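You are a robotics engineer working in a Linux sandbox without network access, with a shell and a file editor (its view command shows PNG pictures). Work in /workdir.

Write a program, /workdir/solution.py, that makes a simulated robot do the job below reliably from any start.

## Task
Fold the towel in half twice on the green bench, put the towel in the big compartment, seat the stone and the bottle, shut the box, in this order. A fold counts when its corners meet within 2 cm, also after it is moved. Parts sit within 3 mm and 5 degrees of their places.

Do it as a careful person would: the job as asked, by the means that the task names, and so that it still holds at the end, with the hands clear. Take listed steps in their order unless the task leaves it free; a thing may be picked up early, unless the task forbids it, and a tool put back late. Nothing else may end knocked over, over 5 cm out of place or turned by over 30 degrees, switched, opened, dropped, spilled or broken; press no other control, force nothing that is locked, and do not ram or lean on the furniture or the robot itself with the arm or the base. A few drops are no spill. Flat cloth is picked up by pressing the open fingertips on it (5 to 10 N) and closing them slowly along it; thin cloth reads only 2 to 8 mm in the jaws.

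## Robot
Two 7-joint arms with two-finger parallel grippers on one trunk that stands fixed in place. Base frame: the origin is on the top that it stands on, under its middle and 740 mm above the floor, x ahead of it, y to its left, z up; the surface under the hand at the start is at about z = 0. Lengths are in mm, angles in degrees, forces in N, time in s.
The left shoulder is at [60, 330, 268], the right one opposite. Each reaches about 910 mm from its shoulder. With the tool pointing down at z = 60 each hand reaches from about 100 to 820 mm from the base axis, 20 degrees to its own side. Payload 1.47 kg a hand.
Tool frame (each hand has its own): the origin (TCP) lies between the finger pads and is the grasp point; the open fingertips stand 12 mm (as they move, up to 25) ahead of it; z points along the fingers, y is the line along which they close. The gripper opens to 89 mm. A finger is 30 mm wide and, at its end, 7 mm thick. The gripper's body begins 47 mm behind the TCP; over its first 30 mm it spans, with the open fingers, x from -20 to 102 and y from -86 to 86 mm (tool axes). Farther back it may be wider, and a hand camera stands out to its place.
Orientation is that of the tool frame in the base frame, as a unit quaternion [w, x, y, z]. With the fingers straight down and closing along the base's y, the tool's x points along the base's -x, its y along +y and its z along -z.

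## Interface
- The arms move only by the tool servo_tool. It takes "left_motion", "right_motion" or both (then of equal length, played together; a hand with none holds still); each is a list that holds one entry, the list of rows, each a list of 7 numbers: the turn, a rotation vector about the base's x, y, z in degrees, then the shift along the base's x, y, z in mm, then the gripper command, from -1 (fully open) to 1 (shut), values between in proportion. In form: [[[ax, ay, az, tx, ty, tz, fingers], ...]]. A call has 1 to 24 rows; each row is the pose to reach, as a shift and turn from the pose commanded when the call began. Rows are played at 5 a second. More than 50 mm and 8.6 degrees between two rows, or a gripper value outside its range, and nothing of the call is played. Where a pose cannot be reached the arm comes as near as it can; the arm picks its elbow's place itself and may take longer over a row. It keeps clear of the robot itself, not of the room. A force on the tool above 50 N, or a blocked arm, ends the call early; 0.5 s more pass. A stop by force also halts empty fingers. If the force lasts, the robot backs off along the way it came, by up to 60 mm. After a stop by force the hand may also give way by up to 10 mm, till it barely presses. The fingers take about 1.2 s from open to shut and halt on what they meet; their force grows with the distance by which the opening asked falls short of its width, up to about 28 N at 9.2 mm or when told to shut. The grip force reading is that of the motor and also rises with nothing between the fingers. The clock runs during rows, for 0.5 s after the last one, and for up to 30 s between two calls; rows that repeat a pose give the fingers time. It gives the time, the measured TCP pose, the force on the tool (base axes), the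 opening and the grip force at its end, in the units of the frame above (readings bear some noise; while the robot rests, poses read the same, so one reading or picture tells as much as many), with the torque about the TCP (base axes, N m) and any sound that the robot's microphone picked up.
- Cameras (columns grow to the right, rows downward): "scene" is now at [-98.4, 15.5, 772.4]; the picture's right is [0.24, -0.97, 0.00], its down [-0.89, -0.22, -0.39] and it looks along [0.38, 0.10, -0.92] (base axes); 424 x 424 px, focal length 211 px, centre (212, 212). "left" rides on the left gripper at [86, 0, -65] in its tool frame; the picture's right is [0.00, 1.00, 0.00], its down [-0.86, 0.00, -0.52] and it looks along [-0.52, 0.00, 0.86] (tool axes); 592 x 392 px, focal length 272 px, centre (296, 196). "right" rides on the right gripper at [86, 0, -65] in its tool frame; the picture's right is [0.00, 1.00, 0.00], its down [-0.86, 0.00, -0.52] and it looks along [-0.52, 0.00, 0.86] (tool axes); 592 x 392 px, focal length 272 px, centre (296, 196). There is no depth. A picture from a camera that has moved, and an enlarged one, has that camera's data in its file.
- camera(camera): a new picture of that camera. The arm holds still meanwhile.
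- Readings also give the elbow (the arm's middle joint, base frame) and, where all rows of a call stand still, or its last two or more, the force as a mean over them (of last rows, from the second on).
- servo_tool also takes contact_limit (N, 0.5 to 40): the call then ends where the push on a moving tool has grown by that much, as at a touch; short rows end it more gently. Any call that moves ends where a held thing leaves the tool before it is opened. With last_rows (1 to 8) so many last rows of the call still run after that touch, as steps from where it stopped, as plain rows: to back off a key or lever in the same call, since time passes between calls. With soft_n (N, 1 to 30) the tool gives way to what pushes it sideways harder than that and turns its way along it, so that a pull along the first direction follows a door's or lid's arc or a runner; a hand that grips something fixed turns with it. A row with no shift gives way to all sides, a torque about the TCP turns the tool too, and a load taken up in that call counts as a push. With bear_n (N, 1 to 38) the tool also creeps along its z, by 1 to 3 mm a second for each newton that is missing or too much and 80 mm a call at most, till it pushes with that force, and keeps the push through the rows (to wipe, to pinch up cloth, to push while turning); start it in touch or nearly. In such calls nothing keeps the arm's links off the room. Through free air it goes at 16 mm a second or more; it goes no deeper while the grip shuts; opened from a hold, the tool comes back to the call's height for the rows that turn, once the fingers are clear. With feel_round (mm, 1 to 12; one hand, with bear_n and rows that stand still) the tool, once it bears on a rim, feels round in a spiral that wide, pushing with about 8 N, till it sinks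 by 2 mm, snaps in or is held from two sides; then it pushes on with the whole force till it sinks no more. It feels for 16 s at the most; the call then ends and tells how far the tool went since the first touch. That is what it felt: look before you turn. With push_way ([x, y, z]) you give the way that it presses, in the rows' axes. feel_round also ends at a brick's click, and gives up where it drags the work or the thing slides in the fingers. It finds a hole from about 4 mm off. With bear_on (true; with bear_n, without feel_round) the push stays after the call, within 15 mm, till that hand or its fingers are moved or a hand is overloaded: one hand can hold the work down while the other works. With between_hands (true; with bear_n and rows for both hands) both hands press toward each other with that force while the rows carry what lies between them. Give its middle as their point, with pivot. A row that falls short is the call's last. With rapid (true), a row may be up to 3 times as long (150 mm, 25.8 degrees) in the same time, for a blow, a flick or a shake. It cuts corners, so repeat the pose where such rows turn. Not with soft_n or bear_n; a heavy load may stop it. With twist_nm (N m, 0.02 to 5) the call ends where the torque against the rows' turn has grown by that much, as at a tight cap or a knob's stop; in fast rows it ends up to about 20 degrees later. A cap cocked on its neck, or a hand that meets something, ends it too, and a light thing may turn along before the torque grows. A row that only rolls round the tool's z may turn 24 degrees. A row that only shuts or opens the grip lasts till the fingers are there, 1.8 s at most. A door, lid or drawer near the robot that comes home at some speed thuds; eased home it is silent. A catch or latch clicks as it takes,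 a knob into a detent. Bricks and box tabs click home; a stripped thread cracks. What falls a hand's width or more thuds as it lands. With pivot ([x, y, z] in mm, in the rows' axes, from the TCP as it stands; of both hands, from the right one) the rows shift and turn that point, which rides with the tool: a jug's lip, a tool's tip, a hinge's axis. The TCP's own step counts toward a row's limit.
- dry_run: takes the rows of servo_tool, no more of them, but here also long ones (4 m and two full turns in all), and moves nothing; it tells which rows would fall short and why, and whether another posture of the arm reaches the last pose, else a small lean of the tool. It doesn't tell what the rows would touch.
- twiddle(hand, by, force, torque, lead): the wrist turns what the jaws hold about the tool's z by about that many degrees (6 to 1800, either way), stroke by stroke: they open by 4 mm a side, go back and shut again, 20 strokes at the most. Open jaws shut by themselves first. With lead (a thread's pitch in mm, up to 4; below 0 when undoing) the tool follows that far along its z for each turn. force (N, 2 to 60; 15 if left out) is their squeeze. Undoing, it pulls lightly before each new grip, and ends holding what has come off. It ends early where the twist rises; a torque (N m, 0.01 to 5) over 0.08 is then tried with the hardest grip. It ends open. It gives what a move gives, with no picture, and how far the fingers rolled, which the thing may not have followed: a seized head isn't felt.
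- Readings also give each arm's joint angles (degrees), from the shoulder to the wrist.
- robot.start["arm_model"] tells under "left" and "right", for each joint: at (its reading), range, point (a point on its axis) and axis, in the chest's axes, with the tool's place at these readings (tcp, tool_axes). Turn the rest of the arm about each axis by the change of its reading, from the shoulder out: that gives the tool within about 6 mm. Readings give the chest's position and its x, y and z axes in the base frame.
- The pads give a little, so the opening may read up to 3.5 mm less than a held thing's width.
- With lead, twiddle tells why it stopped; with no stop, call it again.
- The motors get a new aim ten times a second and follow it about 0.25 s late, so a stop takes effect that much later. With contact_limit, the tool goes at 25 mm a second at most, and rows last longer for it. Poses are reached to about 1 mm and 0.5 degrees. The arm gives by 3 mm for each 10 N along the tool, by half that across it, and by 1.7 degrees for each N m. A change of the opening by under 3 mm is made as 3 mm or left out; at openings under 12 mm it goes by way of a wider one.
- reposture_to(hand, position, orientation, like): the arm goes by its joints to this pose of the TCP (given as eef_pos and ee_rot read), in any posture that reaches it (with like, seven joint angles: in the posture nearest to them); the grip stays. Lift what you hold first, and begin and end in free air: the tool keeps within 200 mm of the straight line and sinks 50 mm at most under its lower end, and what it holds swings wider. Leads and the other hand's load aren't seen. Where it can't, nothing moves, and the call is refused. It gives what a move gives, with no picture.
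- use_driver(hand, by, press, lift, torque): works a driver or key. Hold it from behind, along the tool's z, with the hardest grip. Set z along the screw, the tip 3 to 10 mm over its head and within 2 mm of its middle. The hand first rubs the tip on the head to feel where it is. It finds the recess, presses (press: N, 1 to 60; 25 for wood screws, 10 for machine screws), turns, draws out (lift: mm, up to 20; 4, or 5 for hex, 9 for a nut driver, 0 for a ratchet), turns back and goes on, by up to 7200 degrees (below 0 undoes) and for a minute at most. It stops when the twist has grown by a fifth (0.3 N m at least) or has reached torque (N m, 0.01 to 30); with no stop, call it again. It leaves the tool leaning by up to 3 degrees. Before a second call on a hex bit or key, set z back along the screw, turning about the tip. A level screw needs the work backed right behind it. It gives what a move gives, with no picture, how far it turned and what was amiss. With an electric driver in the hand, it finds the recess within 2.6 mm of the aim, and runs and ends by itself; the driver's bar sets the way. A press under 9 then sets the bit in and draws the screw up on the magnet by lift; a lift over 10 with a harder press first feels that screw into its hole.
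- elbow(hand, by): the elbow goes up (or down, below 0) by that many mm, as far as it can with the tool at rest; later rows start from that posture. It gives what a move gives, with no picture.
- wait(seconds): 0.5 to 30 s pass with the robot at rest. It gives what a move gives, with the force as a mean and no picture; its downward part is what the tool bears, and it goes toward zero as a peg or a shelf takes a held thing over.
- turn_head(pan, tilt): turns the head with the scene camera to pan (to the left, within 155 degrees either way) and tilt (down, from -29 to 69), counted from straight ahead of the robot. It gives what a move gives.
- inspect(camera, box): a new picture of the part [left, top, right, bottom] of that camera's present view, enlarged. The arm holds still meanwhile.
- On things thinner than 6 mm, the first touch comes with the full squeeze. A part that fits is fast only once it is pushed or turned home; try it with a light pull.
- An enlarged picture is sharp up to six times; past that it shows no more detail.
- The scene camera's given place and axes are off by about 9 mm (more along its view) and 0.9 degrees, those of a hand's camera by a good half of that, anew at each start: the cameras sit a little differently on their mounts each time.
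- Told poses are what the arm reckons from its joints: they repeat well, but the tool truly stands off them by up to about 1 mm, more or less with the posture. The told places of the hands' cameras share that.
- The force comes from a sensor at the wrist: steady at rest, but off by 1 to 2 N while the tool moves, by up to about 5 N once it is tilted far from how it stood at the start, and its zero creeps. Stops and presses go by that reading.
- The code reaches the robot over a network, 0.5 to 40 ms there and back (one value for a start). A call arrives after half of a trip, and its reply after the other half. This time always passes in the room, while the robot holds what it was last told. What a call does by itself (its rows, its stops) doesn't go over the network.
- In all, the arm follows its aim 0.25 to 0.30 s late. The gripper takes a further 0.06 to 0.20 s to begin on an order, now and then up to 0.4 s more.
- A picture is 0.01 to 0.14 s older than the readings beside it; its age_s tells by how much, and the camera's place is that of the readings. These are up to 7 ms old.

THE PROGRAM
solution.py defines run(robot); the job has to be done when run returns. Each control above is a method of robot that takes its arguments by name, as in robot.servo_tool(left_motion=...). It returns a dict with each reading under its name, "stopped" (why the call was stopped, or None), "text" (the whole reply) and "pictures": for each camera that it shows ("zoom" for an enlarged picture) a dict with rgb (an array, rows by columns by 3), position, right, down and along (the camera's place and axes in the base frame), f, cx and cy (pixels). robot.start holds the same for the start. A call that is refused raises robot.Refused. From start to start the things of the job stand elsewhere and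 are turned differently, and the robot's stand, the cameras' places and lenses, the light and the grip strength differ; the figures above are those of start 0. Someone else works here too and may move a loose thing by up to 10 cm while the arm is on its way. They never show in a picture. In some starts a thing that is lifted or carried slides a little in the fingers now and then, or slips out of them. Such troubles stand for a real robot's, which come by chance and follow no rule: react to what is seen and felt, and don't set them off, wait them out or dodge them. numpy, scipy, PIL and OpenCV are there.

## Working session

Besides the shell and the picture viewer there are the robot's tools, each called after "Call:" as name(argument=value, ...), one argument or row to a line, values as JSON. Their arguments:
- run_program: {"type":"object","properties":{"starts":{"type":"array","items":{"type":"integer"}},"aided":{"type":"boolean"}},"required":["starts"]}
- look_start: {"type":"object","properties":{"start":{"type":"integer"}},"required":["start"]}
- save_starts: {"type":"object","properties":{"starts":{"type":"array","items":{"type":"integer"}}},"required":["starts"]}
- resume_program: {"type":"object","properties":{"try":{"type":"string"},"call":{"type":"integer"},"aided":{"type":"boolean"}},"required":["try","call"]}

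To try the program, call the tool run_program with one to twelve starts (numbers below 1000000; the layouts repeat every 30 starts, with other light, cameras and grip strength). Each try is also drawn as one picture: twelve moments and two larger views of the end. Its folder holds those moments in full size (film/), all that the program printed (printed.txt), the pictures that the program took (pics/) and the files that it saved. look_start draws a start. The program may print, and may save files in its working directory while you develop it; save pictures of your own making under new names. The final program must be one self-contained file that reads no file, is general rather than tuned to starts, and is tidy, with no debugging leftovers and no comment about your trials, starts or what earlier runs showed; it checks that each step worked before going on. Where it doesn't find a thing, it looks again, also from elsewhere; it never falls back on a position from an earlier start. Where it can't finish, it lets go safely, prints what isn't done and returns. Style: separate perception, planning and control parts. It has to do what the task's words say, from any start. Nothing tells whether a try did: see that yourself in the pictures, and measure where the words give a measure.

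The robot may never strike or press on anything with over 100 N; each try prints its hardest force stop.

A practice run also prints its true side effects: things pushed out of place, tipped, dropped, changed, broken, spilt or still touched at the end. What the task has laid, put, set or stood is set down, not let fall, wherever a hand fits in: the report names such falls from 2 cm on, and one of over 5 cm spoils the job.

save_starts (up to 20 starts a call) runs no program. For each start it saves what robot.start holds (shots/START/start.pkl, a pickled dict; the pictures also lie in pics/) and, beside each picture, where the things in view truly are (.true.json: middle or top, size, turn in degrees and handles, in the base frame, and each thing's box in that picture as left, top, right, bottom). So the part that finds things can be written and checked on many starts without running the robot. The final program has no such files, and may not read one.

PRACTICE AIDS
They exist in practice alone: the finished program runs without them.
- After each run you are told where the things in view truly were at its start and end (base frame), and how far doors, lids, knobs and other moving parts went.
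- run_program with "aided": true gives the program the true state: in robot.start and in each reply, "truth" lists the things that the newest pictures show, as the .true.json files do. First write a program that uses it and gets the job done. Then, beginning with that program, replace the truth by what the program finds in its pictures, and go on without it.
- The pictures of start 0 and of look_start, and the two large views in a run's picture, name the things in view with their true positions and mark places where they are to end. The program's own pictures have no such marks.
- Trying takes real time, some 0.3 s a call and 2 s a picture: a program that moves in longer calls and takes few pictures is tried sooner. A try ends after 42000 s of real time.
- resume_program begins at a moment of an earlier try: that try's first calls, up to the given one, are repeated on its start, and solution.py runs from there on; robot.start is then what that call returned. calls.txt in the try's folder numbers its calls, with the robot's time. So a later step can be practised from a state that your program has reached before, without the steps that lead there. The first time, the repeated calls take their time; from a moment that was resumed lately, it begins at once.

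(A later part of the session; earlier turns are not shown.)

Call:
resume_program(
  try="137_start5",
  call=59,
  aided=true,
)

```text
start 5: the program ran to its end; ended at 117 s after 19 calls; force stops 0; side effects: none; picture: runs/149_start5/film.png
truly, at the start (base frame, mm): towel middle [252.0, 42.0, 18.0], its own corners [[270.0, 50.0, 1.0], [282.0, 113.0, 26.0], [289.0, 98.0, 42.0], [212.0, -70.0, 1.0]], 26% lying open; green bench top [150.0, 38.0, 0.0], turned 96.0 degrees; big compartment top [295.0, 355.0, 6.0], turned -2.0 degrees; cleaning kit box middle [296.0, 386.0, 31.0], turned -2.0 degrees; oilstone middle [411.0, -6.0, 13.0], turned 30.0 degrees; dropper bottle middle [412.0, -352.0, 23.0], turned 126.0 degrees; kit box lid middle [335.0, -181.0, 20.0], turned 96.0 degrees
truly, at the end (base frame, mm): towel middle [251.0, 42.0, 18.0], its own corners [[270.0, 50.0, 1.0], [281.0, 113.0, 27.0], [288.0, 88.0, 40.0], [212.0, -69.0, 1.0]], 27% lying open; green bench top [150.0, 38.0, 0.0], turned 96.0 degrees; big compartment top [295.0, 355.0, 6.0], turned -2.0 degrees; cleaning kit box middle [296.0, 386.0, 31.0], turned -2.0 degrees; oilstone middle [411.0, -6.0, 13.0], turned 30.0 degrees; dropper bottle middle [412.0, -352.0, 23.0], turned 126.0 degrees; kit box lid middle [272.0, -200.0, 20.0], turned 97.0 degrees
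[ 9.  37.4 91.9] 0.0
```

```bash
cd /workdir && python3 dev/cs.py 147 148 149
```

```text
(no output)
```

View /workdir/dev/m.png

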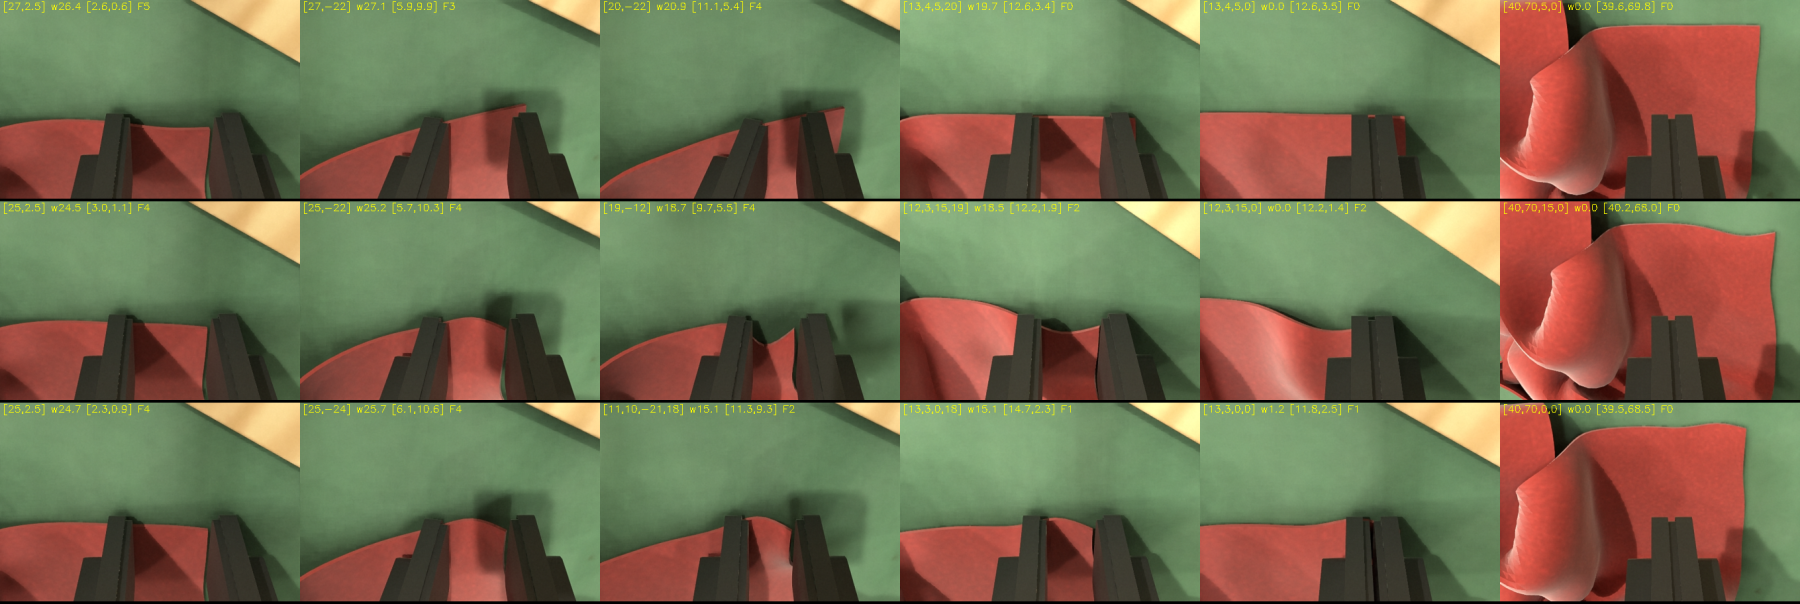

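```bash
cd /workdir && python3 - <<'E'
import json
def up(t): return [[[20,12,t,0],[40,70,t,0]]]
q=[dict(off=-3,d=18,bear=5,keys=[[15,3],[15,-21],[9,-21],[0,-21]],parts=up(0)),
dict(off=-3,d=22,bear=5,keys=[[19,3],[19,-21],[10,-21],[0,-21]],parts=up(0)),
dict(off=-3,d=27,bear=5,keys=[[24,2.5],[24,-21],[14,-23]],parts=[[[17,3,3,14]],[[18,3,3,0]]*3]+up(0))]
json.dump(q,open('dev/queue.json','w'))
E
```

```text
(no output)
```

Call:
resume_program(
  try="137_start5",
  call=59,
  aided=true,
)

```text
start 5: the program ran to its end; ended at 115 s after 17 calls; force stops 0; side effects: none; picture: runs/150_start5/film.png
truly, at the start (base frame, mm): towel middle [252.0, 42.0, 18.0], its own corners [[270.0, 50.0, 1.0], [282.0, 113.0, 26.0], [289.0, 98.0, 42.0], [212.0, -70.0, 1.0]], 26% lying open; green bench top [150.0, 38.0, 0.0], turned 96.0 degrees; big compartment top [295.0, 355.0, 6.0], turned -2.0 degrees; cleaning kit box middle [296.0, 386.0, 31.0], turned -2.0 degrees; oilstone middle [411.0, -6.0, 13.0], turned 30.0 degrees; dropper bottle middle [412.0, -352.0, 23.0], turned 126.0 degrees; kit box lid middle [335.0, -181.0, 20.0], turned 96.0 degrees
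truly, at the end (base frame, mm): towel middle [251.0, 42.0, 18.0], its own corners [[270.0, 50.0, 1.0], [281.0, 113.0, 26.0], [289.0, 90.0, 39.0], [214.0, -70.0, 1.0]], 26% lying open; green bench top [150.0, 38.0, 0.0], turned 96.0 degrees; big compartment top [295.0, 355.0, 6.0], turned -2.0 degrees; cleaning kit box middle [296.0, 386.0, 31.0], turned -2.0 degrees; oilstone middle [411.0, -6.0, 13.0], turned 30.0 degrees; dropper bottle middle [412.0, -352.0, 23.0], turned 126.0 degrees; kit box lid middle [272.0, -200.0, 20.0], turned 97.0 degrees
[12.8 37.5 91.5] 0.7
```

Call:
resume_program(
  try="137_start5",
  call=59,
  aided=true,
)

```text
start 5: the program ran to its end; ended at 116 s after 17 calls; force stops 0; side effects: none; picture: runs/151_start5/film.png
truly, at the start (base frame, mm): towel middle [252.0, 42.0, 18.0], its own corners [[270.0, 50.0, 1.0], [282.0, 113.0, 26.0], [289.0, 98.0, 42.0], [212.0, -70.0, 1.0]], 26% lying open; green bench top [150.0, 38.0, 0.0], turned 96.0 degrees; big compartment top [295.0, 355.0, 6.0], turned -2.0 degrees; cleaning kit box middle [296.0, 386.0, 31.0], turned -2.0 degrees; oilstone middle [411.0, -6.0, 13.0], turned 30.0 degrees; dropper bottle middle [412.0, -352.0, 23.0], turned 126.0 degrees; kit box lid middle [335.0, -181.0, 20.0], turned 96.0 degrees
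truly, at the end (base frame, mm): towel middle [252.0, 42.0, 18.0], its own corners [[270.0, 50.0, 1.0], [281.0, 114.0, 27.0], [288.0, 95.0, 43.0], [216.0, -68.0, 1.0]], 26% lying open; green bench top [150.0, 38.0, 0.0], turned 96.0 degrees; big compartment top [295.0, 355.0, 6.0], turned -2.0 degrees; cleaning kit box middle [296.0, 386.0, 31.0], turned -2.0 degrees; oilstone middle [411.0, -6.0, 13.0], turned 30.0 degrees; dropper bottle middle [412.0, -352.0, 23.0], turned 126.0 degrees; kit box lid middle [272.0, -200.0, 20.0], turned 97.0 degrees
[11.6 34.1 94.5] 0.0
```

Call:
resume_program(
  try="137_start5",
  call=59,
  aided=true,
)

```text
start 5: the program ran to its end; ended at 117 s after 19 calls; force stops 0; side effects: none; picture: runs/152_start5/film.png
truly, at the start (base frame, mm): towel middle [252.0, 42.0, 18.0], its own corners [[270.0, 50.0, 1.0], [282.0, 113.0, 26.0], [289.0, 98.0, 42.0], [212.0, -70.0, 1.0]], 26% lying open; green bench top [150.0, 38.0, 0.0], turned 96.0 degrees; big compartment top [295.0, 355.0, 6.0], turned -2.0 degrees; cleaning kit box middle [296.0, 386.0, 31.0], turned -2.0 degrees; oilstone middle [411.0, -6.0, 13.0], turned 30.0 degrees; dropper bottle middle [412.0, -352.0, 23.0], turned 126.0 degrees; kit box lid middle [335.0, -181.0, 20.0], turned 96.0 degrees
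truly, at the end (base frame, mm): towel middle [252.0, 42.0, 18.0], its own corners [[270.0, 50.0, 1.0], [281.0, 114.0, 26.0], [288.0, 92.0, 42.0], [220.0, -67.0, 1.0]], 26% lying open; green bench top [150.0, 38.0, 0.0], turned 96.0 degrees; big compartment top [295.0, 355.0, 6.0], turned -2.0 degrees; cleaning kit box middle [296.0, 386.0, 31.0], turned -2.0 degrees; oilstone middle [411.0, -6.0, 13.0], turned 30.0 degrees; dropper bottle middle [412.0, -352.0, 23.0], turned 126.0 degrees; kit box lid middle [272.0, -200.0, 20.0], turned 97.0 degrees
[15.7 28.9 92.3] 0.0
```

```bash
cd /workdir && python3 dev/cs.py 150 151 152
```

```text
(no output)
```

View /workdir/dev/m.png

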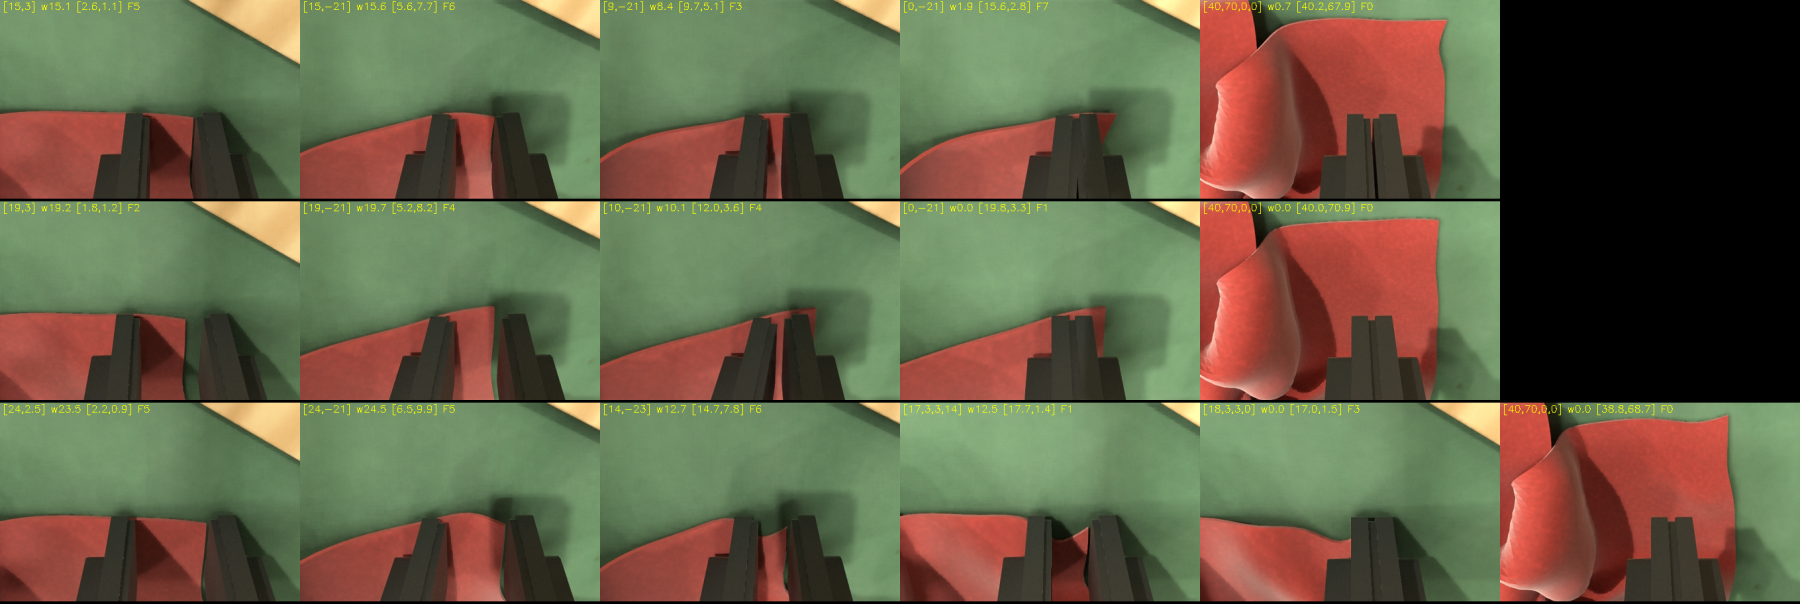

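```bash
cd /workdir && for r in 113 115; do for d in runs/${r}_start*; do echo "$d: $(grep -h DONE $d/printed.txt | cut -c1-230)"; done; done; cat dev/sv.py | head -30; cat dev/e41.py
```

```text
runs/113_start0: DONE spread0 spread0 spread160d halve 43 spread160d spread160d spread160d spread160d spread160d spread160d 50 min
runs/113_start1: DONE spread0 spread160d halve 6 the fingers met something unde spread88 spread0 spread88 spread160d halve 4 flip 36 40 min
runs/113_start10: DONE out of reach spread0 spread0 spread160 halve 33 spread160 spread0 spread0 spread0 spread0 32 min
runs/113_start11: DONE spread0 spread160d halve 23 spread160d spread160d spread160d spread160d spread160d spread160d spread160d 48 min
runs/113_start2: DONE spread0 spread0 halve 48 shift spread160 spread0 spread160 spread88 spread160d halve 22 40 min
runs/113_start3: DONE spread0 spread160d halve 15 flip 18 stow 11 stone bottle lid 27 min
runs/113_start4: DONE spread0 spread0 spread0 spread160 spread160d spread160 spread160d shift halve 36 spread160d 41 min
runs/113_start5: DONE spread0 spread160d spread88 spread160d halve 9 flip 167 spread0 the towel is not in the finger the towel is not in the finger spread0 35 min
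runs/113_start6: DONE shift spread0 halve 6 flip 38 spread0 halve 4 stopped in row 2 (right hand): spread0 spread0 spread0 31 min
runs/113_start7: DONE spread0 halve 37 spread160d spread160d spread160d halve 18 an edge of the towel is not wh spread88 spread160d spread160d 44 min
runs/113_start8: DONE shift spread0 shift spread160 halve 104 spread160 halve 61 spread160 spread0 spread160d 40 min
runs/113_start9: DONE the towel is not in the finger spread0 spread0 spread0 spread0 shift spread160 halve 56 spread160 spread160 35 min
runs/115_start1: 
runs/115_start19: 
runs/115_start3: 
runs/115_start6: 
from views import *
ims=[]
for p in sys.argv[1:]:
    r,n=p.split('@'); d=pickle.load(open(f'/workdir/runs/{r}/s{int(n):03d}.pkl','rb')); v=load(f'/workdir/runs/{r}/v{d["views"][2]:03d}.pkl')
    K=np.array(v.truth['towel']['own_corners'],float); c=np.array(v.truth['towel']['centre'][:2]); g=Grid(c,230,1.)
    im=np.ascontiguousarray(g.show(v,v.rgb,2.).astype(np.uint8)[::-1])
    for i,k in enumerate(g.cells(K)): cv2.putText(im,str(i),(int(k[0]),460-int(k[1])),0,0.5,(255,255,0))
    cv2.putText(im,p+str(c),(3,14),0,0.5,(255,255,0)); ims.append(im); print(p,K.tolist())
save(ims,4)
MEET = np.array([400., 0., 255.])
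def SG(hand): return 1 if hand == 'left' else -1
def hand_pose(hand, tip, lean=0., turned=0.):
    a = tool_axes(90 * SG(hand) + turned, lean); return Pose(np.array(tip, float) - 24 * a[:, 2], a)
def ease(place, goals, n=16):
    arms = place.arms; t = np.linspace(0, 1, n + 1)[1:]; t = t - np.sin(2 * np.pi * t) / (2 * np.pi); paths = {}
    for h, g in goals.items():
        a = arms.aim[h]; tv = turn_vector(g.axes @ a.axes.T); paths[h] = [Pose(a.point + p * (g.point - a.point), turn_matrix(p * tv) @ a.axes) for p in t]
    q = {h: follow(h, arms.joints(h), p) for h, p in paths.items()}
    m = min(min(room_gap(h, q[h], place.room.walls).min(), 3 * joint_slack(q[h]).min()) for h in q)
    if m < 8: raise Trouble(f'unsafe {m:.0f}')
    arms.play(paths, lenient=True)
def shots(place, holder, tag):
    e = place.eyes; e.look(holder); e.enlarge('scene', MEET + [0, 60 * SG(holder), 20] + drum(190, -130, 130)); e.look(other(holder))
    note('SHOT', tag, holder, _S['calls'], ((KK() - place.arms.pose(holder).outward([0, 0, 24])) * [1, -SG(holder), -1]).round().astype(int).tolist())
def first_bite(place, f):
    T = place.find_towel(); room = 70; best = []
    bite = lambda i: placed(np.r_[T.at(i), T.inward(i)], BITE_DEPTH)
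    hem = lambda i: T.thinness(bite(i)) * (0.3 + 0.7 * T.free.take(i, mode='wrap'))
    tip = lambda c: np.sqrt(c.merit) * (0.15 + 0.85 * max(T.thinness(placed(np.r_[c.point, c.inward], d)) for d in (26., 45.)))
    holds = []
    for c, way in itertools.product(T.corners, (1, -1)):
        i = c.index + way * room; holds.append(Hold(Stroke('spread', (0.,), 150. + way, 325.), [bite(i)], 150 - 60 * tip(c) - 30 * hem(i) - 0.5 * min(T.smooth_run(c.index, way), 110)))
    Stroke.stances = property(lambda s: [(Jaw(h, -1 if s.width > 150 else 1),) for h in HANDS] if s.width in (149, 151) else STANCES(s))
    course, approach = f._choose(holds); note('BITE', course.stroke, course.stance, course.cost); tw('bite', course.carry[0][0, :3], note)
    return course, approach
STANCES = Stroke.stances.fget
def run(robot):
    place = _S['place'] = Workplace(Spy(robot)); arms = place.arms
    try:
        place.survey(); f = Folder(place, Packer(place))
        for k in range(4):
            try:
                course, approach = first_bite(place, f); f._take_hold(course, approach)
                if course.stroke is SHIFT: f._slide(course); f.let_go(); continue
                f._glide(course.carry[1:3], 32.); f._check_grip(); break
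            except Trouble: f.let_go()
        holder = f.hands[0]; taker = other(holder); place.towel = None; s = SG(holder)
        arms.reposture(holder, upright_posture(holder, hand_pose(holder, MEET + [0, 80 * s, 200]))); arms.grip({taker: 40.})
        place.go(taker, upright_posture(taker, hand_pose(taker, MEET + [0, -120 * s, 44], 70.)))
        arms.reply = arms.robot.turn_head(pan=0., tilt=46.); place.eyes.look('scene'); arms.wait(5.); keep(place); print(holder, _S['calls'], arms.width(holder))
        for lean in (0, 15, 30, 45, 0, -20, 0):
            ease(place, {holder: hand_pose(holder, MEET + [0, 80 * s, 200], lean)}); shots(place, holder, lean)
    except Exception: print(traceback.format_exc()[-300:])
```

```bash
cd /workdir && python3 - <<'E'
import glob,pickle,subprocess
a=[]
for s in range(12):
    for f in sorted(glob.glob(f'runs/113_start{s}/s[0-9]*.pkl')):
        d=pickle.load(open(f,'rb'))
        if d['stroke']: a.append(f'113_start{s}@{int(f[-7:-4])}'); break
print(subprocess.run(['python3','sv.py']+a,cwd='dev',capture_output=True,text=True).stderr[-300:])
E
```

```text
(no output)
```

View /workdir/dev/m.png

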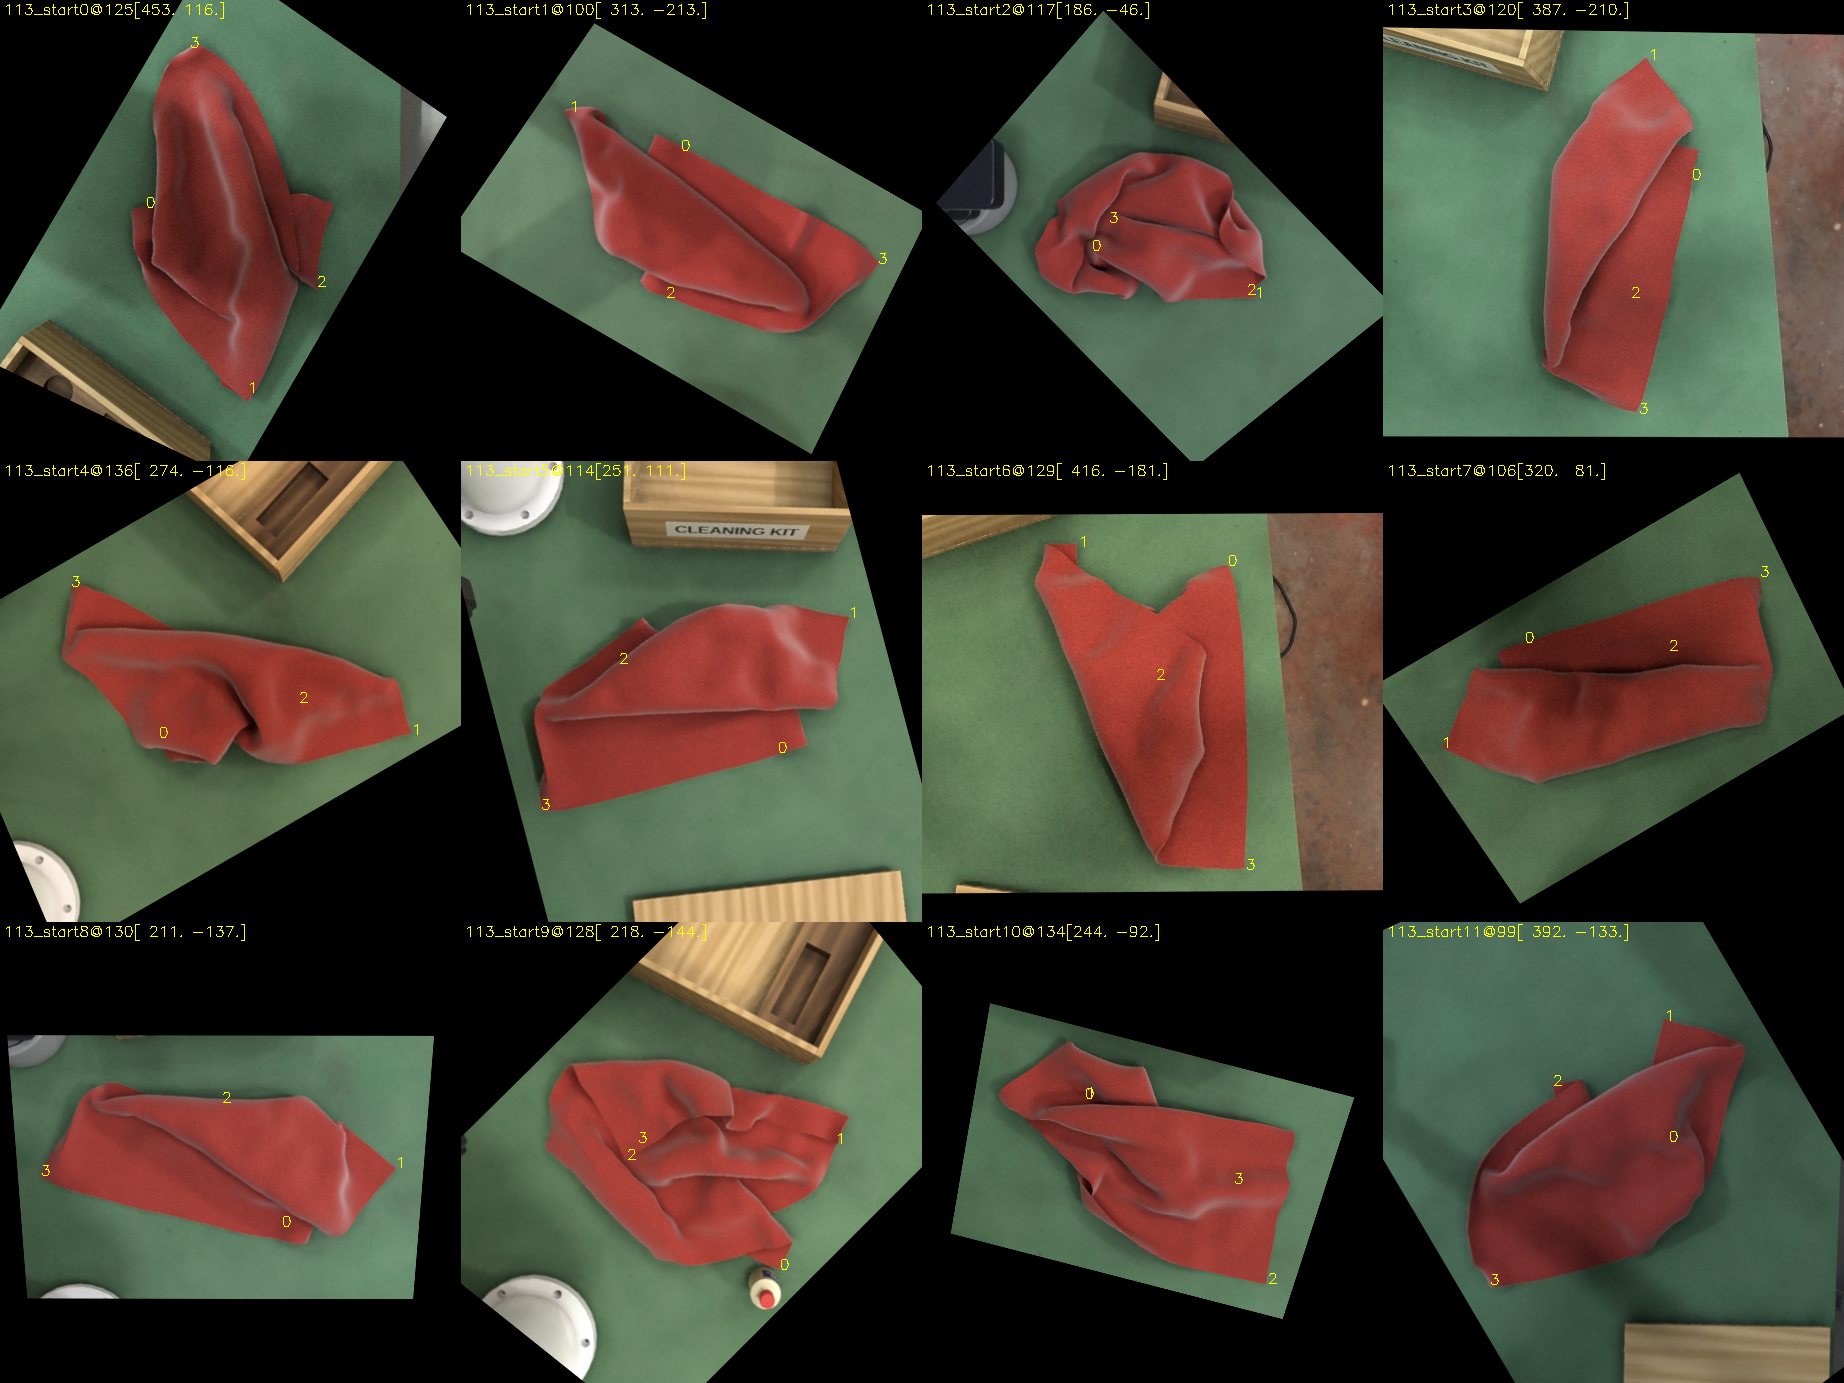

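```bash
cd /workdir && grep -n -A9 "^def tool_axes\|^def tip_length\|^def straight\|^def placed" src/a_head.py; sed -n '/^class Pose/,/^class Rect/p' src/a_head.py | head -40; cat src/e_arm.py
```

```text
70:def placed(frames, along, across=0.0, turned=0.0):
71-    """The frames that lie ahead of and to the left of the given ones. A frame on the bench is (x, y, facing)."""
72-    ahead = direction(frames[..., 2])
73-    return np.concatenate([frames[..., :2] + along * ahead + across * left_of(ahead), frames[..., 2:3] + turned], -1)
74-
75-
76-def moved(frame, origin, goals):
77-    """Where a frame gets to if it goes along with one that moves from `origin` to `goals`."""
78-    return placed(goals, *Rect(origin[:2], origin[2], (0, 0)).inward(frame), frame[2] - origin[2])
79-
--
104:def tool_axes(yaw, pitch=0.0, roll=0.0):
105-    """Fingers down with the camera on the side opposite to `yaw`; a positive pitch leans the wrist that way too."""
106-    return turn(2, yaw) @ turn(0, roll) @ turn(1, pitch) @ FINGERS_DOWN
107-
108-
109:def tip_length(opening):
110-    """How far the fingertips stand ahead of the tool's origin; the fingers swing on links of 55 mm."""
111-    return np.sqrt(55.0 ** 2 - (opening / 2 - 9.0) ** 2) - 30.0
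112-
113-
114-@dataclass
115-class Pose:
116-    point: np.ndarray
117-    axes: np.ndarray
118-
class Pose:
    point: np.ndarray
    axes: np.ndarray

    def shifted(self, shift):
        return Pose(self.point + shift, self.axes)

    def at(self, z):
        return Pose(at_height(self.point, z), self.axes)

    def outward(self, local):
        return self.point + np.asarray(local, float) @ self.axes.T

    def inward(self, points):
        return (np.asarray(points, float) - self.point) @ self.axes

    def then(self, local):
        return Pose(self.point + (self.axes @ local.point[..., None])[..., 0], self.axes @ local.axes)

    def __getitem__(self, index):
        return Pose(self.point[index], self.axes[index])

    def inverse(self):
        return Pose(-self.point @ self.axes, self.axes.T)


@dataclass
class Rect:


# ======================================================================================
# Planning: the arms and the room
# ======================================================================================

JOINT_SIGNS = {"left": np.array([-1, 1, -1, 1, -1, 1, -1]), "right": np.ones(7)}
JOINT_LOW = np.array([-175, -116, -175, -3, -175, -95, -175])
JOINT_HIGH = np.array([175, 118, 175, 181, 175, 178, 175])
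LINKS = np.array([[0, 0, 0], [0, 0, 0], [52.5, 0, 293], [-77.5, 0, 342.5], [0, 0, 0], [-76, 0, 97], [0, 0, 150]])
# Spheres round the links: joint, place in that joint's axes, radius.
ARM_SPHERES = [(1, (0, 55, 0), 55), (1, (0, -55, 0), 55), (1, (0, 0, 100), 80), (1, (0, 0, 200), 58),
               (2, (52, 50, 293), 50), (2, (52, -50, 293), 50), (2, (15, 0, 260), 58),
               (3, (-77, 0, 60), 58), (3, (-77, 0, 150), 48), (3, (-77, 0, 240), 55),
               (5, (0, 35, 0), 44), (5, (0, -35, 0), 44), (5, (-76, 0, 0), 42), (5, (-76, 0, 60), 42),
               (6, (0, 14, 30), 40), (6, (0, -14, 30), 40), (6, (0, 25, 76), 29), (6, (0, -25, 76), 29),
               (6, (-86, 0, 85), 22), (6, (42, 0, 53), 22), (6, (0, 0, 125), 20), (6, (0, 0, 158), 17)]
SPHERE_JOINTS = np.array([sphere[0] for sphere in ARM_SPHERES])
SPHERE_PLACES = np.array([sphere[1] for sphere in ARM_SPHERES], float)
SPHERE_RADII = np.array([sphere[2] for sphere in ARM_SPHERES], float)
WRIST_SPHERES = slice(9, 16)
# The fixed parts of the robot, as upright or leaning rods: foot, head, radius.
POSTS = [((60, 330, 0), (60, 330, 268), 50), ((60, -330, 0), (60, -330, 268), 50),
         ((0, 0, 0), (0, 0, 30), 46), ((0, 0, 60), (-162, 0, 730), 24)]


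def gripper_points(opening):
    """Points on the skin of the fingers, their linkage, the gripper's body and its camera, in tool axes."""
    tip, half = tip_length(opening), opening / 2
    side = [(14, half + 6, tip), (15, half + 12.5, tip - 10), (15, half + 12.5, tip - 28), (15, half + 15, tip - 45),
            (12, half + 30, tip - 54), (12, 50 + 0.4 * opening, -38), (26, 50, -47), (26, 0, -47)]
    points = [(x * sx, y * sy, z) for x, y, z in side for sx in (-1, 0, 1) for sy in (-1, 1)]
    points += [(x, y, -49) for x in (70, 102) for y in (-16, 16)]
    return np.stack([np.stack(np.broadcast_arrays(*point, tip)[:3], -1) for point in points], -2)


def arm_chain(hand, joints):
    """Origins and axes of the seven joints, and the tool's pose, for any array of postures."""
    joints = np.asarray(joints, float)
    origin, frame = np.broadcast_to(SHOULDER[hand], joints.shape[:-1] + (3,)), np.eye(3)
    origins, frames = [], []
    for index in range(7):
        frame = frame @ turn(2 - index % 2, joints[..., index])
        origins.append(origin)
        frames.append(frame)
        origin = origin + frame @ LINKS[index]
    return np.stack(origins, -2), np.stack(frames, -3), Pose(origin, frame * [-1, -1, 1])


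def arm_spheres(hand, joints):
    origins, frames, _ = arm_chain(hand, joints)
    return origins[..., SPHERE_JOINTS, :] + (frames[..., SPHERE_JOINTS, :, :] @ SPHERE_PLACES[..., None])[..., 0]


def upright_posture(hand, pose):
    """Joint angles with the elbow straight up for any array of poses; NaN where the arm is too short."""
    point = np.asarray(pose.point, float)
    ahead = np.broadcast_to(pose.axes[..., 2], point.shape)
    flange = point - 247.0 * ahead - SHOULDER[hand]
    upper, lower = norm(LINKS[2]), norm(LINKS[3])
    forearm = outward = unit(flange * [1, 1, 0])
    with np.errstate(invalid="ignore"):
        for last in [False] * 13 + [True]:
            offset = unit(forearm - ahead * (forearm * ahead).sum(-1, keepdims=True))
            wrist = flange - offset * np.where((offset * outward).sum(-1, keepdims=True) > -0.3, 76.0, -76.0)
            span = norm(wrist)
            cosines = np.stack([(upper ** 2 + span ** 2 - lower ** 2) / (2 * upper * span),
                                (lower ** 2 + span ** 2 - upper ** 2) / (2 * lower * span)])
            bends = np.degrees(np.arccos(cosines if last else cosines.clip(-1, 1)))
            slope = np.degrees(np.arctan2(norm(wrist[..., :2]), wrist[..., 2]))
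            swing, lift, reach = heading(wrist), slope - bends[0] - 10.16, slope + bends[1] + 12.75
            frame = turn(2, swing) @ turn(1, reach)
            forearm = frame[..., 2]
        rest = np.swapaxes(frame, -1, -2) @ (pose.axes * [-1, -1, 1])
        bent = np.sign((offset * (flange - wrist)).sum(-1, keepdims=True))
        joints = np.stack([swing, lift, 0 * swing, reach - lift, heading(bent * rest[..., 2]),
                           bent[..., 0] * np.degrees(np.arccos(rest[..., 2, 2].clip(-1, 1))),
                           heading(bent * rest[..., 2, :] * [-1, 1, 1])], -1)
        return np.where(norm(arm_chain(hand, joints)[2].point - point)[..., None] < 1.0, joints, np.nan)


def follow(hand, joints, poses):
    """The postures that the arm goes through along rows: it moves its joints as little as it can."""
    joints, postures = np.array(joints, float), []
    for pose in poses:
        for _ in range(3):
            origins, frames, tool = arm_chain(hand, joints)
            axes = np.array([frames[index][:, 2 - index % 2] for index in range(7)])
            jacobian = np.vstack([np.cross(axes, tool.point - origins).T / 1000, axes.T])
            error = np.r_[(pose.point - tool.point) / 1000, np.radians(turn_vector(pose.axes @ tool.axes.T))]
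            step = jacobian.T @ np.linalg.solve(jacobian @ jacobian.T + 1e-5 * np.eye(6), error)
            joints = joints + np.degrees(step.clip(-0.3, 0.3))
        reached = norm(arm_chain(hand, joints)[2].point - pose.point) < 3.0
        postures.append(joints if reached else joints * np.nan)
    return np.array(postures)


def joint_slack(joints):
    return np.nan_to_num(np.minimum(joints - JOINT_LOW, JOINT_HIGH - joints).min(-1), nan=-90.0)


def arms_gap(joints):
    left, right = (arm_spheres(hand, joints[hand]) for hand in HANDS)
    squares = (left ** 2).sum(-1)[..., None] + (right ** 2).sum(-1)[..., None, :] - 2 * left @ np.swapaxes(right, -1, -2)
    gaps = np.sqrt(np.abs(squares)) - (SPHERE_RADII[:, None] + SPHERE_RADII)
    return np.nan_to_num(gaps.min((-1, -2)), nan=-99.0)


def room_gap(hand, joints, walls):
    """Least distance of the arm from the walls (point, inward normal) and from the robot's fixed parts."""
    spheres = arm_spheres(hand, joints)
    gaps = [((spheres[..., :2] - point) @ normal - SPHERE_RADII).min(-1) for point, normal in walls]
    for foot, head, radius in POSTS:
        rod = np.subtract(head, foot)
        own = norm(np.subtract(head, SHOULDER[hand])) < 1
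        chosen = SPHERE_JOINTS >= 5 if own else SPHERE_JOINTS >= 0
        offsets = spheres[..., chosen, :] - foot
        along = (offsets @ rod / (rod @ rod)).clip(0, 1)[..., None]
        gaps.append((norm(offsets - along * rod) - radius - SPHERE_RADII[chosen]).min(-1))
    return np.nan_to_num(np.min(gaps, axis=0), nan=-99.0)


def reach_slack(joints):
    """How much farther the arm could stretch."""
    return np.nan_to_num(649.0 * (1 - np.cos(np.radians(joints[..., 3] - 22.9) / 2)) - 3.0, nan=-99.0)


def things_gap(pose, local_points, prisms):
    """Least distance from the prisms of points that ride with the tool."""
    points = pose.point[..., None, :] + local_points @ np.swapaxes(pose.axes, -1, -2)
    gap = np.full(points.shape[:-2], 999.0)
    for prism in prisms:
        gap = np.minimum(gap, np.maximum(prism.distance(points), points[..., 2] - prism.height).min(-1))
    return np.nan_to_num(gap, nan=-99.0)


def straight(start, goal, step=45.0, count=None):
    """Poses on the straight way from `start` (left out) to `goal`."""
    shift, twist = goal.point - start.point, turn_vector(goal.axes @ start.axes.T)
    count = count or int(max(1, np.ceil(norm(shift) / step), np.ceil(norm(twist) / 8.0)))
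    return [Pose(start.point + shift * part, turn_matrix(twist * part) @ start.axes)
            for part in np.arange(1, count + 1) / count]
```

```bash
cd /workdir/dev && cat off.py | head -20; cat > tr0.py <<'E'
from off import *
def SG(hand): return 1 if hand == 'left' else -1
def hand_pose(hand, tip, lean=0., turned=0.):
    a = tool_axes(90 * SG(hand) + turned, lean); return Pose(np.array(tip, float) - 24.5 * a[:, 2], a)
walls=[(np.array([613.,0]),np.array([-1.,0])),(np.array([-156.,0]),np.array([1.,0]))]
def mg(h,q): return np.minimum(np.minimum(room_gap(h,q,walls),3*joint_slack(q)),reach_slack(q))
for x in (300,350,400):
  for Z in (400,460):
    for hl in (0,20,40):
      for lean in (60,75,90):
        qh=upright_posture('left',hand_pose('left',(x,0,Z),hl))
        q0=upright_posture('right',hand_pose('right',(x,-60,Z-30),lean))
        if not np.isfinite(q0).all() or not np.isfinite(qh).all(): print(x,Z,hl,lean,'nan'); continue
        q=follow('right',q0,[hand_pose('right',(x,20,Z-30-d),lean) for d in range(0,281,20)])
        print(x,Z,hl,lean,int(mg('left',qh)),mg('right',q)[::4].astype(int),arms_gap({'left':qh,'right':q})[:3].astype(int),q[0].round(),q[-1].round())
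E
python3 tr0.py | awk 'NR%1==0' | cut -c1-170 | sed -n '19,54p'
```

```text
from views import *
def room_of(path):
    d=pickle.load(open('/workdir/runs/'+path,'rb')); things={n:Thing(n,Pose(**p)) for n,p in d['things'].items()}
    p,n=d['wall']; return Room(Rect(**d['bench']),[(p+20*n,n)],{k:t.prism for k,t in things.items()},[]),things
350 400 0 60 103 [38 57 90 89] [-20 -17 -27] [ 15. -31.  10. 139.  71.  63. -96.] [  17.    4.   13.  150.  103.   49. -151.]
350 400 0 75 103 [37 68 81 51] [0 2 4] [   9.  -31.   11.  146.   89.   69. -112.] [   9.   14.   13.  150.  106.   67. -165.]
350 400 0 90 103 [56 77 55 13] [-6 11 30] [   6.  -26.   11.  152.  103.   80. -127.] [   5.   29.   10.  146.  103.   84. -176.]
350 400 20 60 101 [38 57 90 89] [ -1  -3 -10] [ 15. -31.  10. 139.  71.  63. -96.] [  17.    4.   13.  150.  103.   49. -151.]
350 400 20 75 101 [37 68 81 51] [-6 13 14] [   9.  -31.   11.  146.   89.   69. -112.] [   9.   14.   13.  150.  106.   67. -165.]
350 400 20 90 101 [56 77 55 13] [11 31 36] [   6.  -26.   11.  152.  103.   80. -127.] [   5.   29.   10.  146.  103.   84. -176.]
350 400 40 60 61 [38 57 90 89] [-8 10  5] [ 15. -31.  10. 139.  71.  63. -96.] [  17.    4.   13.  150.  103.   49. -151.]
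350 400 40 75 61 [37 68 81 51] [ 4 24 20] [   9.  -31.   11.  146.   89.   69. -112.] [   9.   14.   13.  150.  106.   67. -165.]
350 400 40 90 61 [56 77 55 13] [ 9 29 41] [   6.  -26.   11.  152.  103.   80. -127.] [   5.   29.   10.  146.  103.   84. -176.]
350 460 0 60 57 [34 40 63 88] [-20 -17 -27] [ 12. -32.  10. 131.  67.  68. -88.] [  16.   -8.   15.  151.   96.   50. -137.]
350 460 0 75 57 [26 42 78 81] [0 2 4] [   7.  -34.   11.  140.   86.   72. -103.] [   7.    1.   15.  153.  104.   67. -154.]
350 460 0 90 57 [33 65 77 44] [-6 11 30] [   5.  -32.   11.  147.  102.   80. -116.] [   3.   15.   13.  151.  104.   83. -167.]
350 460 20 60 115 [34 40 63 88] [ -1  -3 -10] [ 12. -32.  10. 131.  67.  68. -88.] [  16.   -8.   15.  151.   96.   50. -137.]
350 460 20 75 115 [26 42 78 81] [-6 13 14] [   7.  -34.   11.  140.   86.   72. -103.] [   7.    1.   15.  153.  104.   67. -154.]
350 460 20 90 115 [33 65 77 44] [11 31 36] [   5.  -32.   11.  147.  102.   80. -116.] [   3.   15.   13.  151.  104.   83. -167.]
350 460 40 60 69 [34 40 63 88] [-8 10  5] [ 12. -32.  10. 131.  67.  68. -88.] [  16.   -8.   15.  151.   96.   50. -137.]
350 460 40 75 69 [26 42 78 81] [ 4 24 20] [   7.  -34.   11.  140.   86.   72. -103.] [   7.    1.   15.  153.  104.   67. -154.]
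350 460 40 90 69 [33 65 77 44] [ 9 29 41] [   5.  -32.   11.  147.  102.   80. -116.] [   3.   15.   13.  151.  104.   83. -167.]
400 400 0 60 79 [ 77  97 115 104] [-20 -17 -27] [ 13. -22.   9. 131.  69.  63. -98.] [  16.   10.   11.  142.   97.   50. -148.]
400 400 0 75 79 [ 81 112 101  60] [0 2 4] [   9.  -21.    9.  138.   87.   70. -114.] [   9.   20.   10.  141.  101.   67. -161.]
400 400 0 90 79 [102 100  61  27] [-6 11 30] [   6.  -16.    9.  143.  101.   80. -128.] [   6.   32.    7.  138.  101.   84. -171.]
400 400 20 60 120 [ 77  97 115 104] [ -1  -3 -10] [ 13. -22.   9. 131.  69.  63. -98.] [  16.   10.   11.  142.   97.   50. -148.]
400 400 20 75 120 [ 81 112 101  60] [-6 13 14] [   9.  -21.    9.  138.   87.   70. -114.] [   9.   20.   10.  141.  101.   67. -161.]
400 400 20 90 120 [102 100  61  27] [11 31 36] [   6.  -16.    9.  143.  101.   80. -128.] [   6.   32.    7.  138.  101.   84. -171.]
400 400 40 60 93 [ 77  97 115 104] [-8 10  5] [ 13. -22.   9. 131.  69.  63. -98.] [  16.   10.   11.  142.   97.   50. -148.]
400 400 40 75 93 [ 81 112 101  60] [ 4 24 20] [   9.  -21.    9.  138.   87.   70. -114.] [   9.   20.   10.  141.  101.   67. -161.]
400 400 40 90 93 [102 100  61  27] [ 9 29 41] [   6.  -16.    9.  143.  101.   80. -128.] [   6.   32.    7.  138.  101.   84. -171.]
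400 460 0 60 35 [ 72  80 104 114] [-20 -17 -27] [ 12. -23.   9. 124.  66.  68. -91.] [  15.    0.   12.  143.   91.   51. -136.]
400 460 0 75 35 [ 68  86 111  90] [0 2 4] [   7.  -23.    9.  132.   84.   72. -105.] [   8.    8.   11.  144.   99.   66. -152.]
400 460 0 90 35 [ 79 110  90  52] [-6 11 30] [   5.  -21.    9.  139.   99.   79. -119.] [   5.   20.    9.  142.  102.   83. -163.]
400 460 20 60 96 [ 72  80 104 114] [ -1  -3 -10] [ 12. -23.   9. 124.  66.  68. -91.] [  15.    0.   12.  143.   91.   51. -136.]
400 460 20 75 96 [ 68  86 111  90] [-6 13 14] [   7.  -23.    9.  132.   84.   72. -105.] [   8.    8.   11.  144.   99.   66. -152.]
400 460 20 90 96 [ 79 110  90  52] [11 31 36] [   5.  -21.    9.  139.   99.   79. -119.] [   5.   20.    9.  142.  102.   83. -163.]
400 460 40 60 99 [ 72  80 104 114] [-8 10  5] [ 12. -23.   9. 124.  66.  68. -91.] [  15.    0.   12.  143.   91.   51. -136.]
400 460 40 75 99 [ 68  86 111  90] [ 4 24 20] [   7.  -23.    9.  132.   84.   72. -105.] [   8.    8.   11.  144.   99.   66. -152.]
400 460 40 90 99 [ 79 110  90  52] [ 9 29 41] [   5.  -21.    9.  139.   99.   79. -119.] [   5.   20.    9.  142.  102.   83. -163.]
```

```bash
cd /workdir && cat > dev/e49.py <<'E'
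def SG(hand): return 1 if hand == 'left' else -1
def hand_pose(hand, tip, lean=0., turned=0.):
    a = tool_axes(90 * SG(hand) + turned, lean); return Pose(np.array(tip, float) - 24.5 * a[:, 2], a)
TOP = np.array([390., 0, 460.])
def safe(place, goals, step=15., openings=None, settle=1, **kw):
    arms = place.arms; n = max(len(straight(arms.aim[h], g, step)) for h, g in goals.items()); paths = {h: straight(arms.aim[h], g, count=n) + [g] * settle for h, g in goals.items()}
    q = {h: follow(h, arms.joints(h), paths[h]) if h in paths else arms.joints(h) for h in HANDS}
    m = min(min(room_gap(h, q[h], place.room.walls).min(), 3 * joint_slack(q[h]).min()) for h in q); g = arms_gap(q).min()
    if m < 8 or g < -12: raise Trouble(f'unsafe {m:.0f} {g:.0f}')
    return arms.play(paths, openings, lenient=True, **kw)
def three(place, holder, tag):
    tr = other(holder); arms = place.arms
    scene_at(place, TOP - [0, 0, 170], 190, tag + f' w{arms.width(tr):.1f} F{arms.force(holder)[2]:.1f}'); FILM[-1] = FILM[-1][:, :]; snap(place, holder, [176, 130, 416, 370]); snap(place, tr, [186, 170, 406, 390])
    print(tag, _S['calls'], ((KK() - TOP) * [1, -SG(holder), -1]).round().astype(int).tolist())
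def hang(robot):
    place, _ = restore(robot, '113_start5/s052.pkl'); arms = place.arms; f = Folder(place, Packer(place))
    edge = np.array([201.3, -60, 37.8]); f.stance = (Jaw('left', -1),); f.state = pin(placed(edge, 30), 45, 0, 70)
    rub = BITES['spread']; fr = placed(edge, 15, -1)[None]; f._hover(fr[0], rub); f._touch(fr, rub); f._rub(fr, rub); f._play([f.state] * 3); print(arms.width('left'))
    f._glide([np.c_[placed(fr, 80), 200, 0]], 30.)
    arms.reposture('left', upright_posture('left', hand_pose('left', TOP, 20))); arms.grip({'right': 50.})
    place.go('right', upright_posture('right', hand_pose('right', TOP + [0, -150, -45], 80.)))
    arms.reply = arms.robot.turn_head(pan=0., tilt=46.); place.eyes.look('scene'); arms.wait(3.); keep(place); three(place, 'left', 'hang')
    return place
def trace_down(place, holder, y0, y1, gap, stops=(90, 160, 230, 275)):
    tr = other(holder); s = SG(holder); at = lambda y, d: {tr: hand_pose(tr, TOP + [0, s * y, -d], 80.)}
    safe(place, at(y0, 38)); place.arms.grip({tr: gap}, 4); three(place, holder, 'in')
    for d in stops:
        if safe(place, at(np.interp(d, (38, 275), (y0, y1)), d), 10., contact_limit=5.): print('touch')
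        three(place, holder, str(d))
    place.arms.grip({tr: 0.}); print(place.arms.width(tr), place.arms.pose(tr).inward(KK()))
def run(robot):
    try: trace_down(hang(robot), 'left', 0, 0, 6.)
    except Exception: print(traceback.format_exc()[-400:])
E
python3 dev/build.py dev/tail.py dev/res.py dev/e42.py dev/e44.py dev/e49.py
```

```text
(no output)
```

Call:
resume_program(
  try="137_start5",
  call=59,
  aided=true,
)

```text
start 5: the program ran to its end; ended at 148 s after 39 calls; force stops 0; side effects: shop towel is still touched; picture: runs/153_start5/film.png
truly, at the start (base frame, mm): towel middle [252.0, 42.0, 18.0], its own corners [[270.0, 50.0, 1.0], [282.0, 113.0, 26.0], [289.0, 98.0, 42.0], [212.0, -70.0, 1.0]], 26% lying open; green bench top [150.0, 38.0, 0.0], turned 96.0 degrees; big compartment top [295.0, 355.0, 6.0], turned -2.0 degrees; cleaning kit box middle [296.0, 386.0, 31.0], turned -2.0 degrees; oilstone middle [411.0, -6.0, 13.0], turned 30.0 degrees; dropper bottle middle [412.0, -352.0, 23.0], turned 126.0 degrees; kit box lid middle [335.0, -181.0, 20.0], turned 96.0 degrees
truly, at the end (base frame, mm): towel middle [397.0, 26.0, 264.0], its own corners [[390.0, -49.0, 180.0], [434.0, 62.0, 71.0], [375.0, 69.0, 208.0], [390.0, -13.0, 456.0]], 12% lying open; green bench top [150.0, 38.0, 0.0], turned 96.0 degrees; big compartment top [295.0, 355.0, 6.0], turned -2.0 degrees; cleaning kit box middle [296.0, 386.0, 31.0], turned -2.0 degrees; oilstone middle [411.0, -6.0, 13.0], turned 30.0 degrees; dropper bottle middle [412.0, -352.0, 23.0], turned 126.0 degrees; kit box lid middle [272.0, -200.0, 20.0], turned 97.0 degrees
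3.1
hang 16 [[-58, 0, 261], [53, -55, 390], [-32, -81, 252], [0, 12, -5]]
in 21 [[-40, -3, 258], [49, -66, 389], [-37, -79, 251], [0, 12, -4]]
90 26 [[-44, 39, 275], [37, -76, 387], [-37, -59, 253], [0, 13, 4]]
160 30 [[-30, 42, 278], [27, -70, 389], [-25, -58, 254], [0, 13, 4]]
230 34 [[-12, 51, 278], [34, -67, 389], [-21, -62, 254], [0, 13, 4]]
275 38 [[2, 48, 280], [36, -65, 390], [-20, -63, 254], [0, 13, 4]]
1.9 [[ -13.2    0.6  -23. ]
 [-101.7   44.4  105. ]
 [  34.5  -14.5   88.5]
 [ 264.9    0.9  -34.5]]
```

```bash
cd /workdir && python3 dev/cs.py 153
```

```text
(no output)
```

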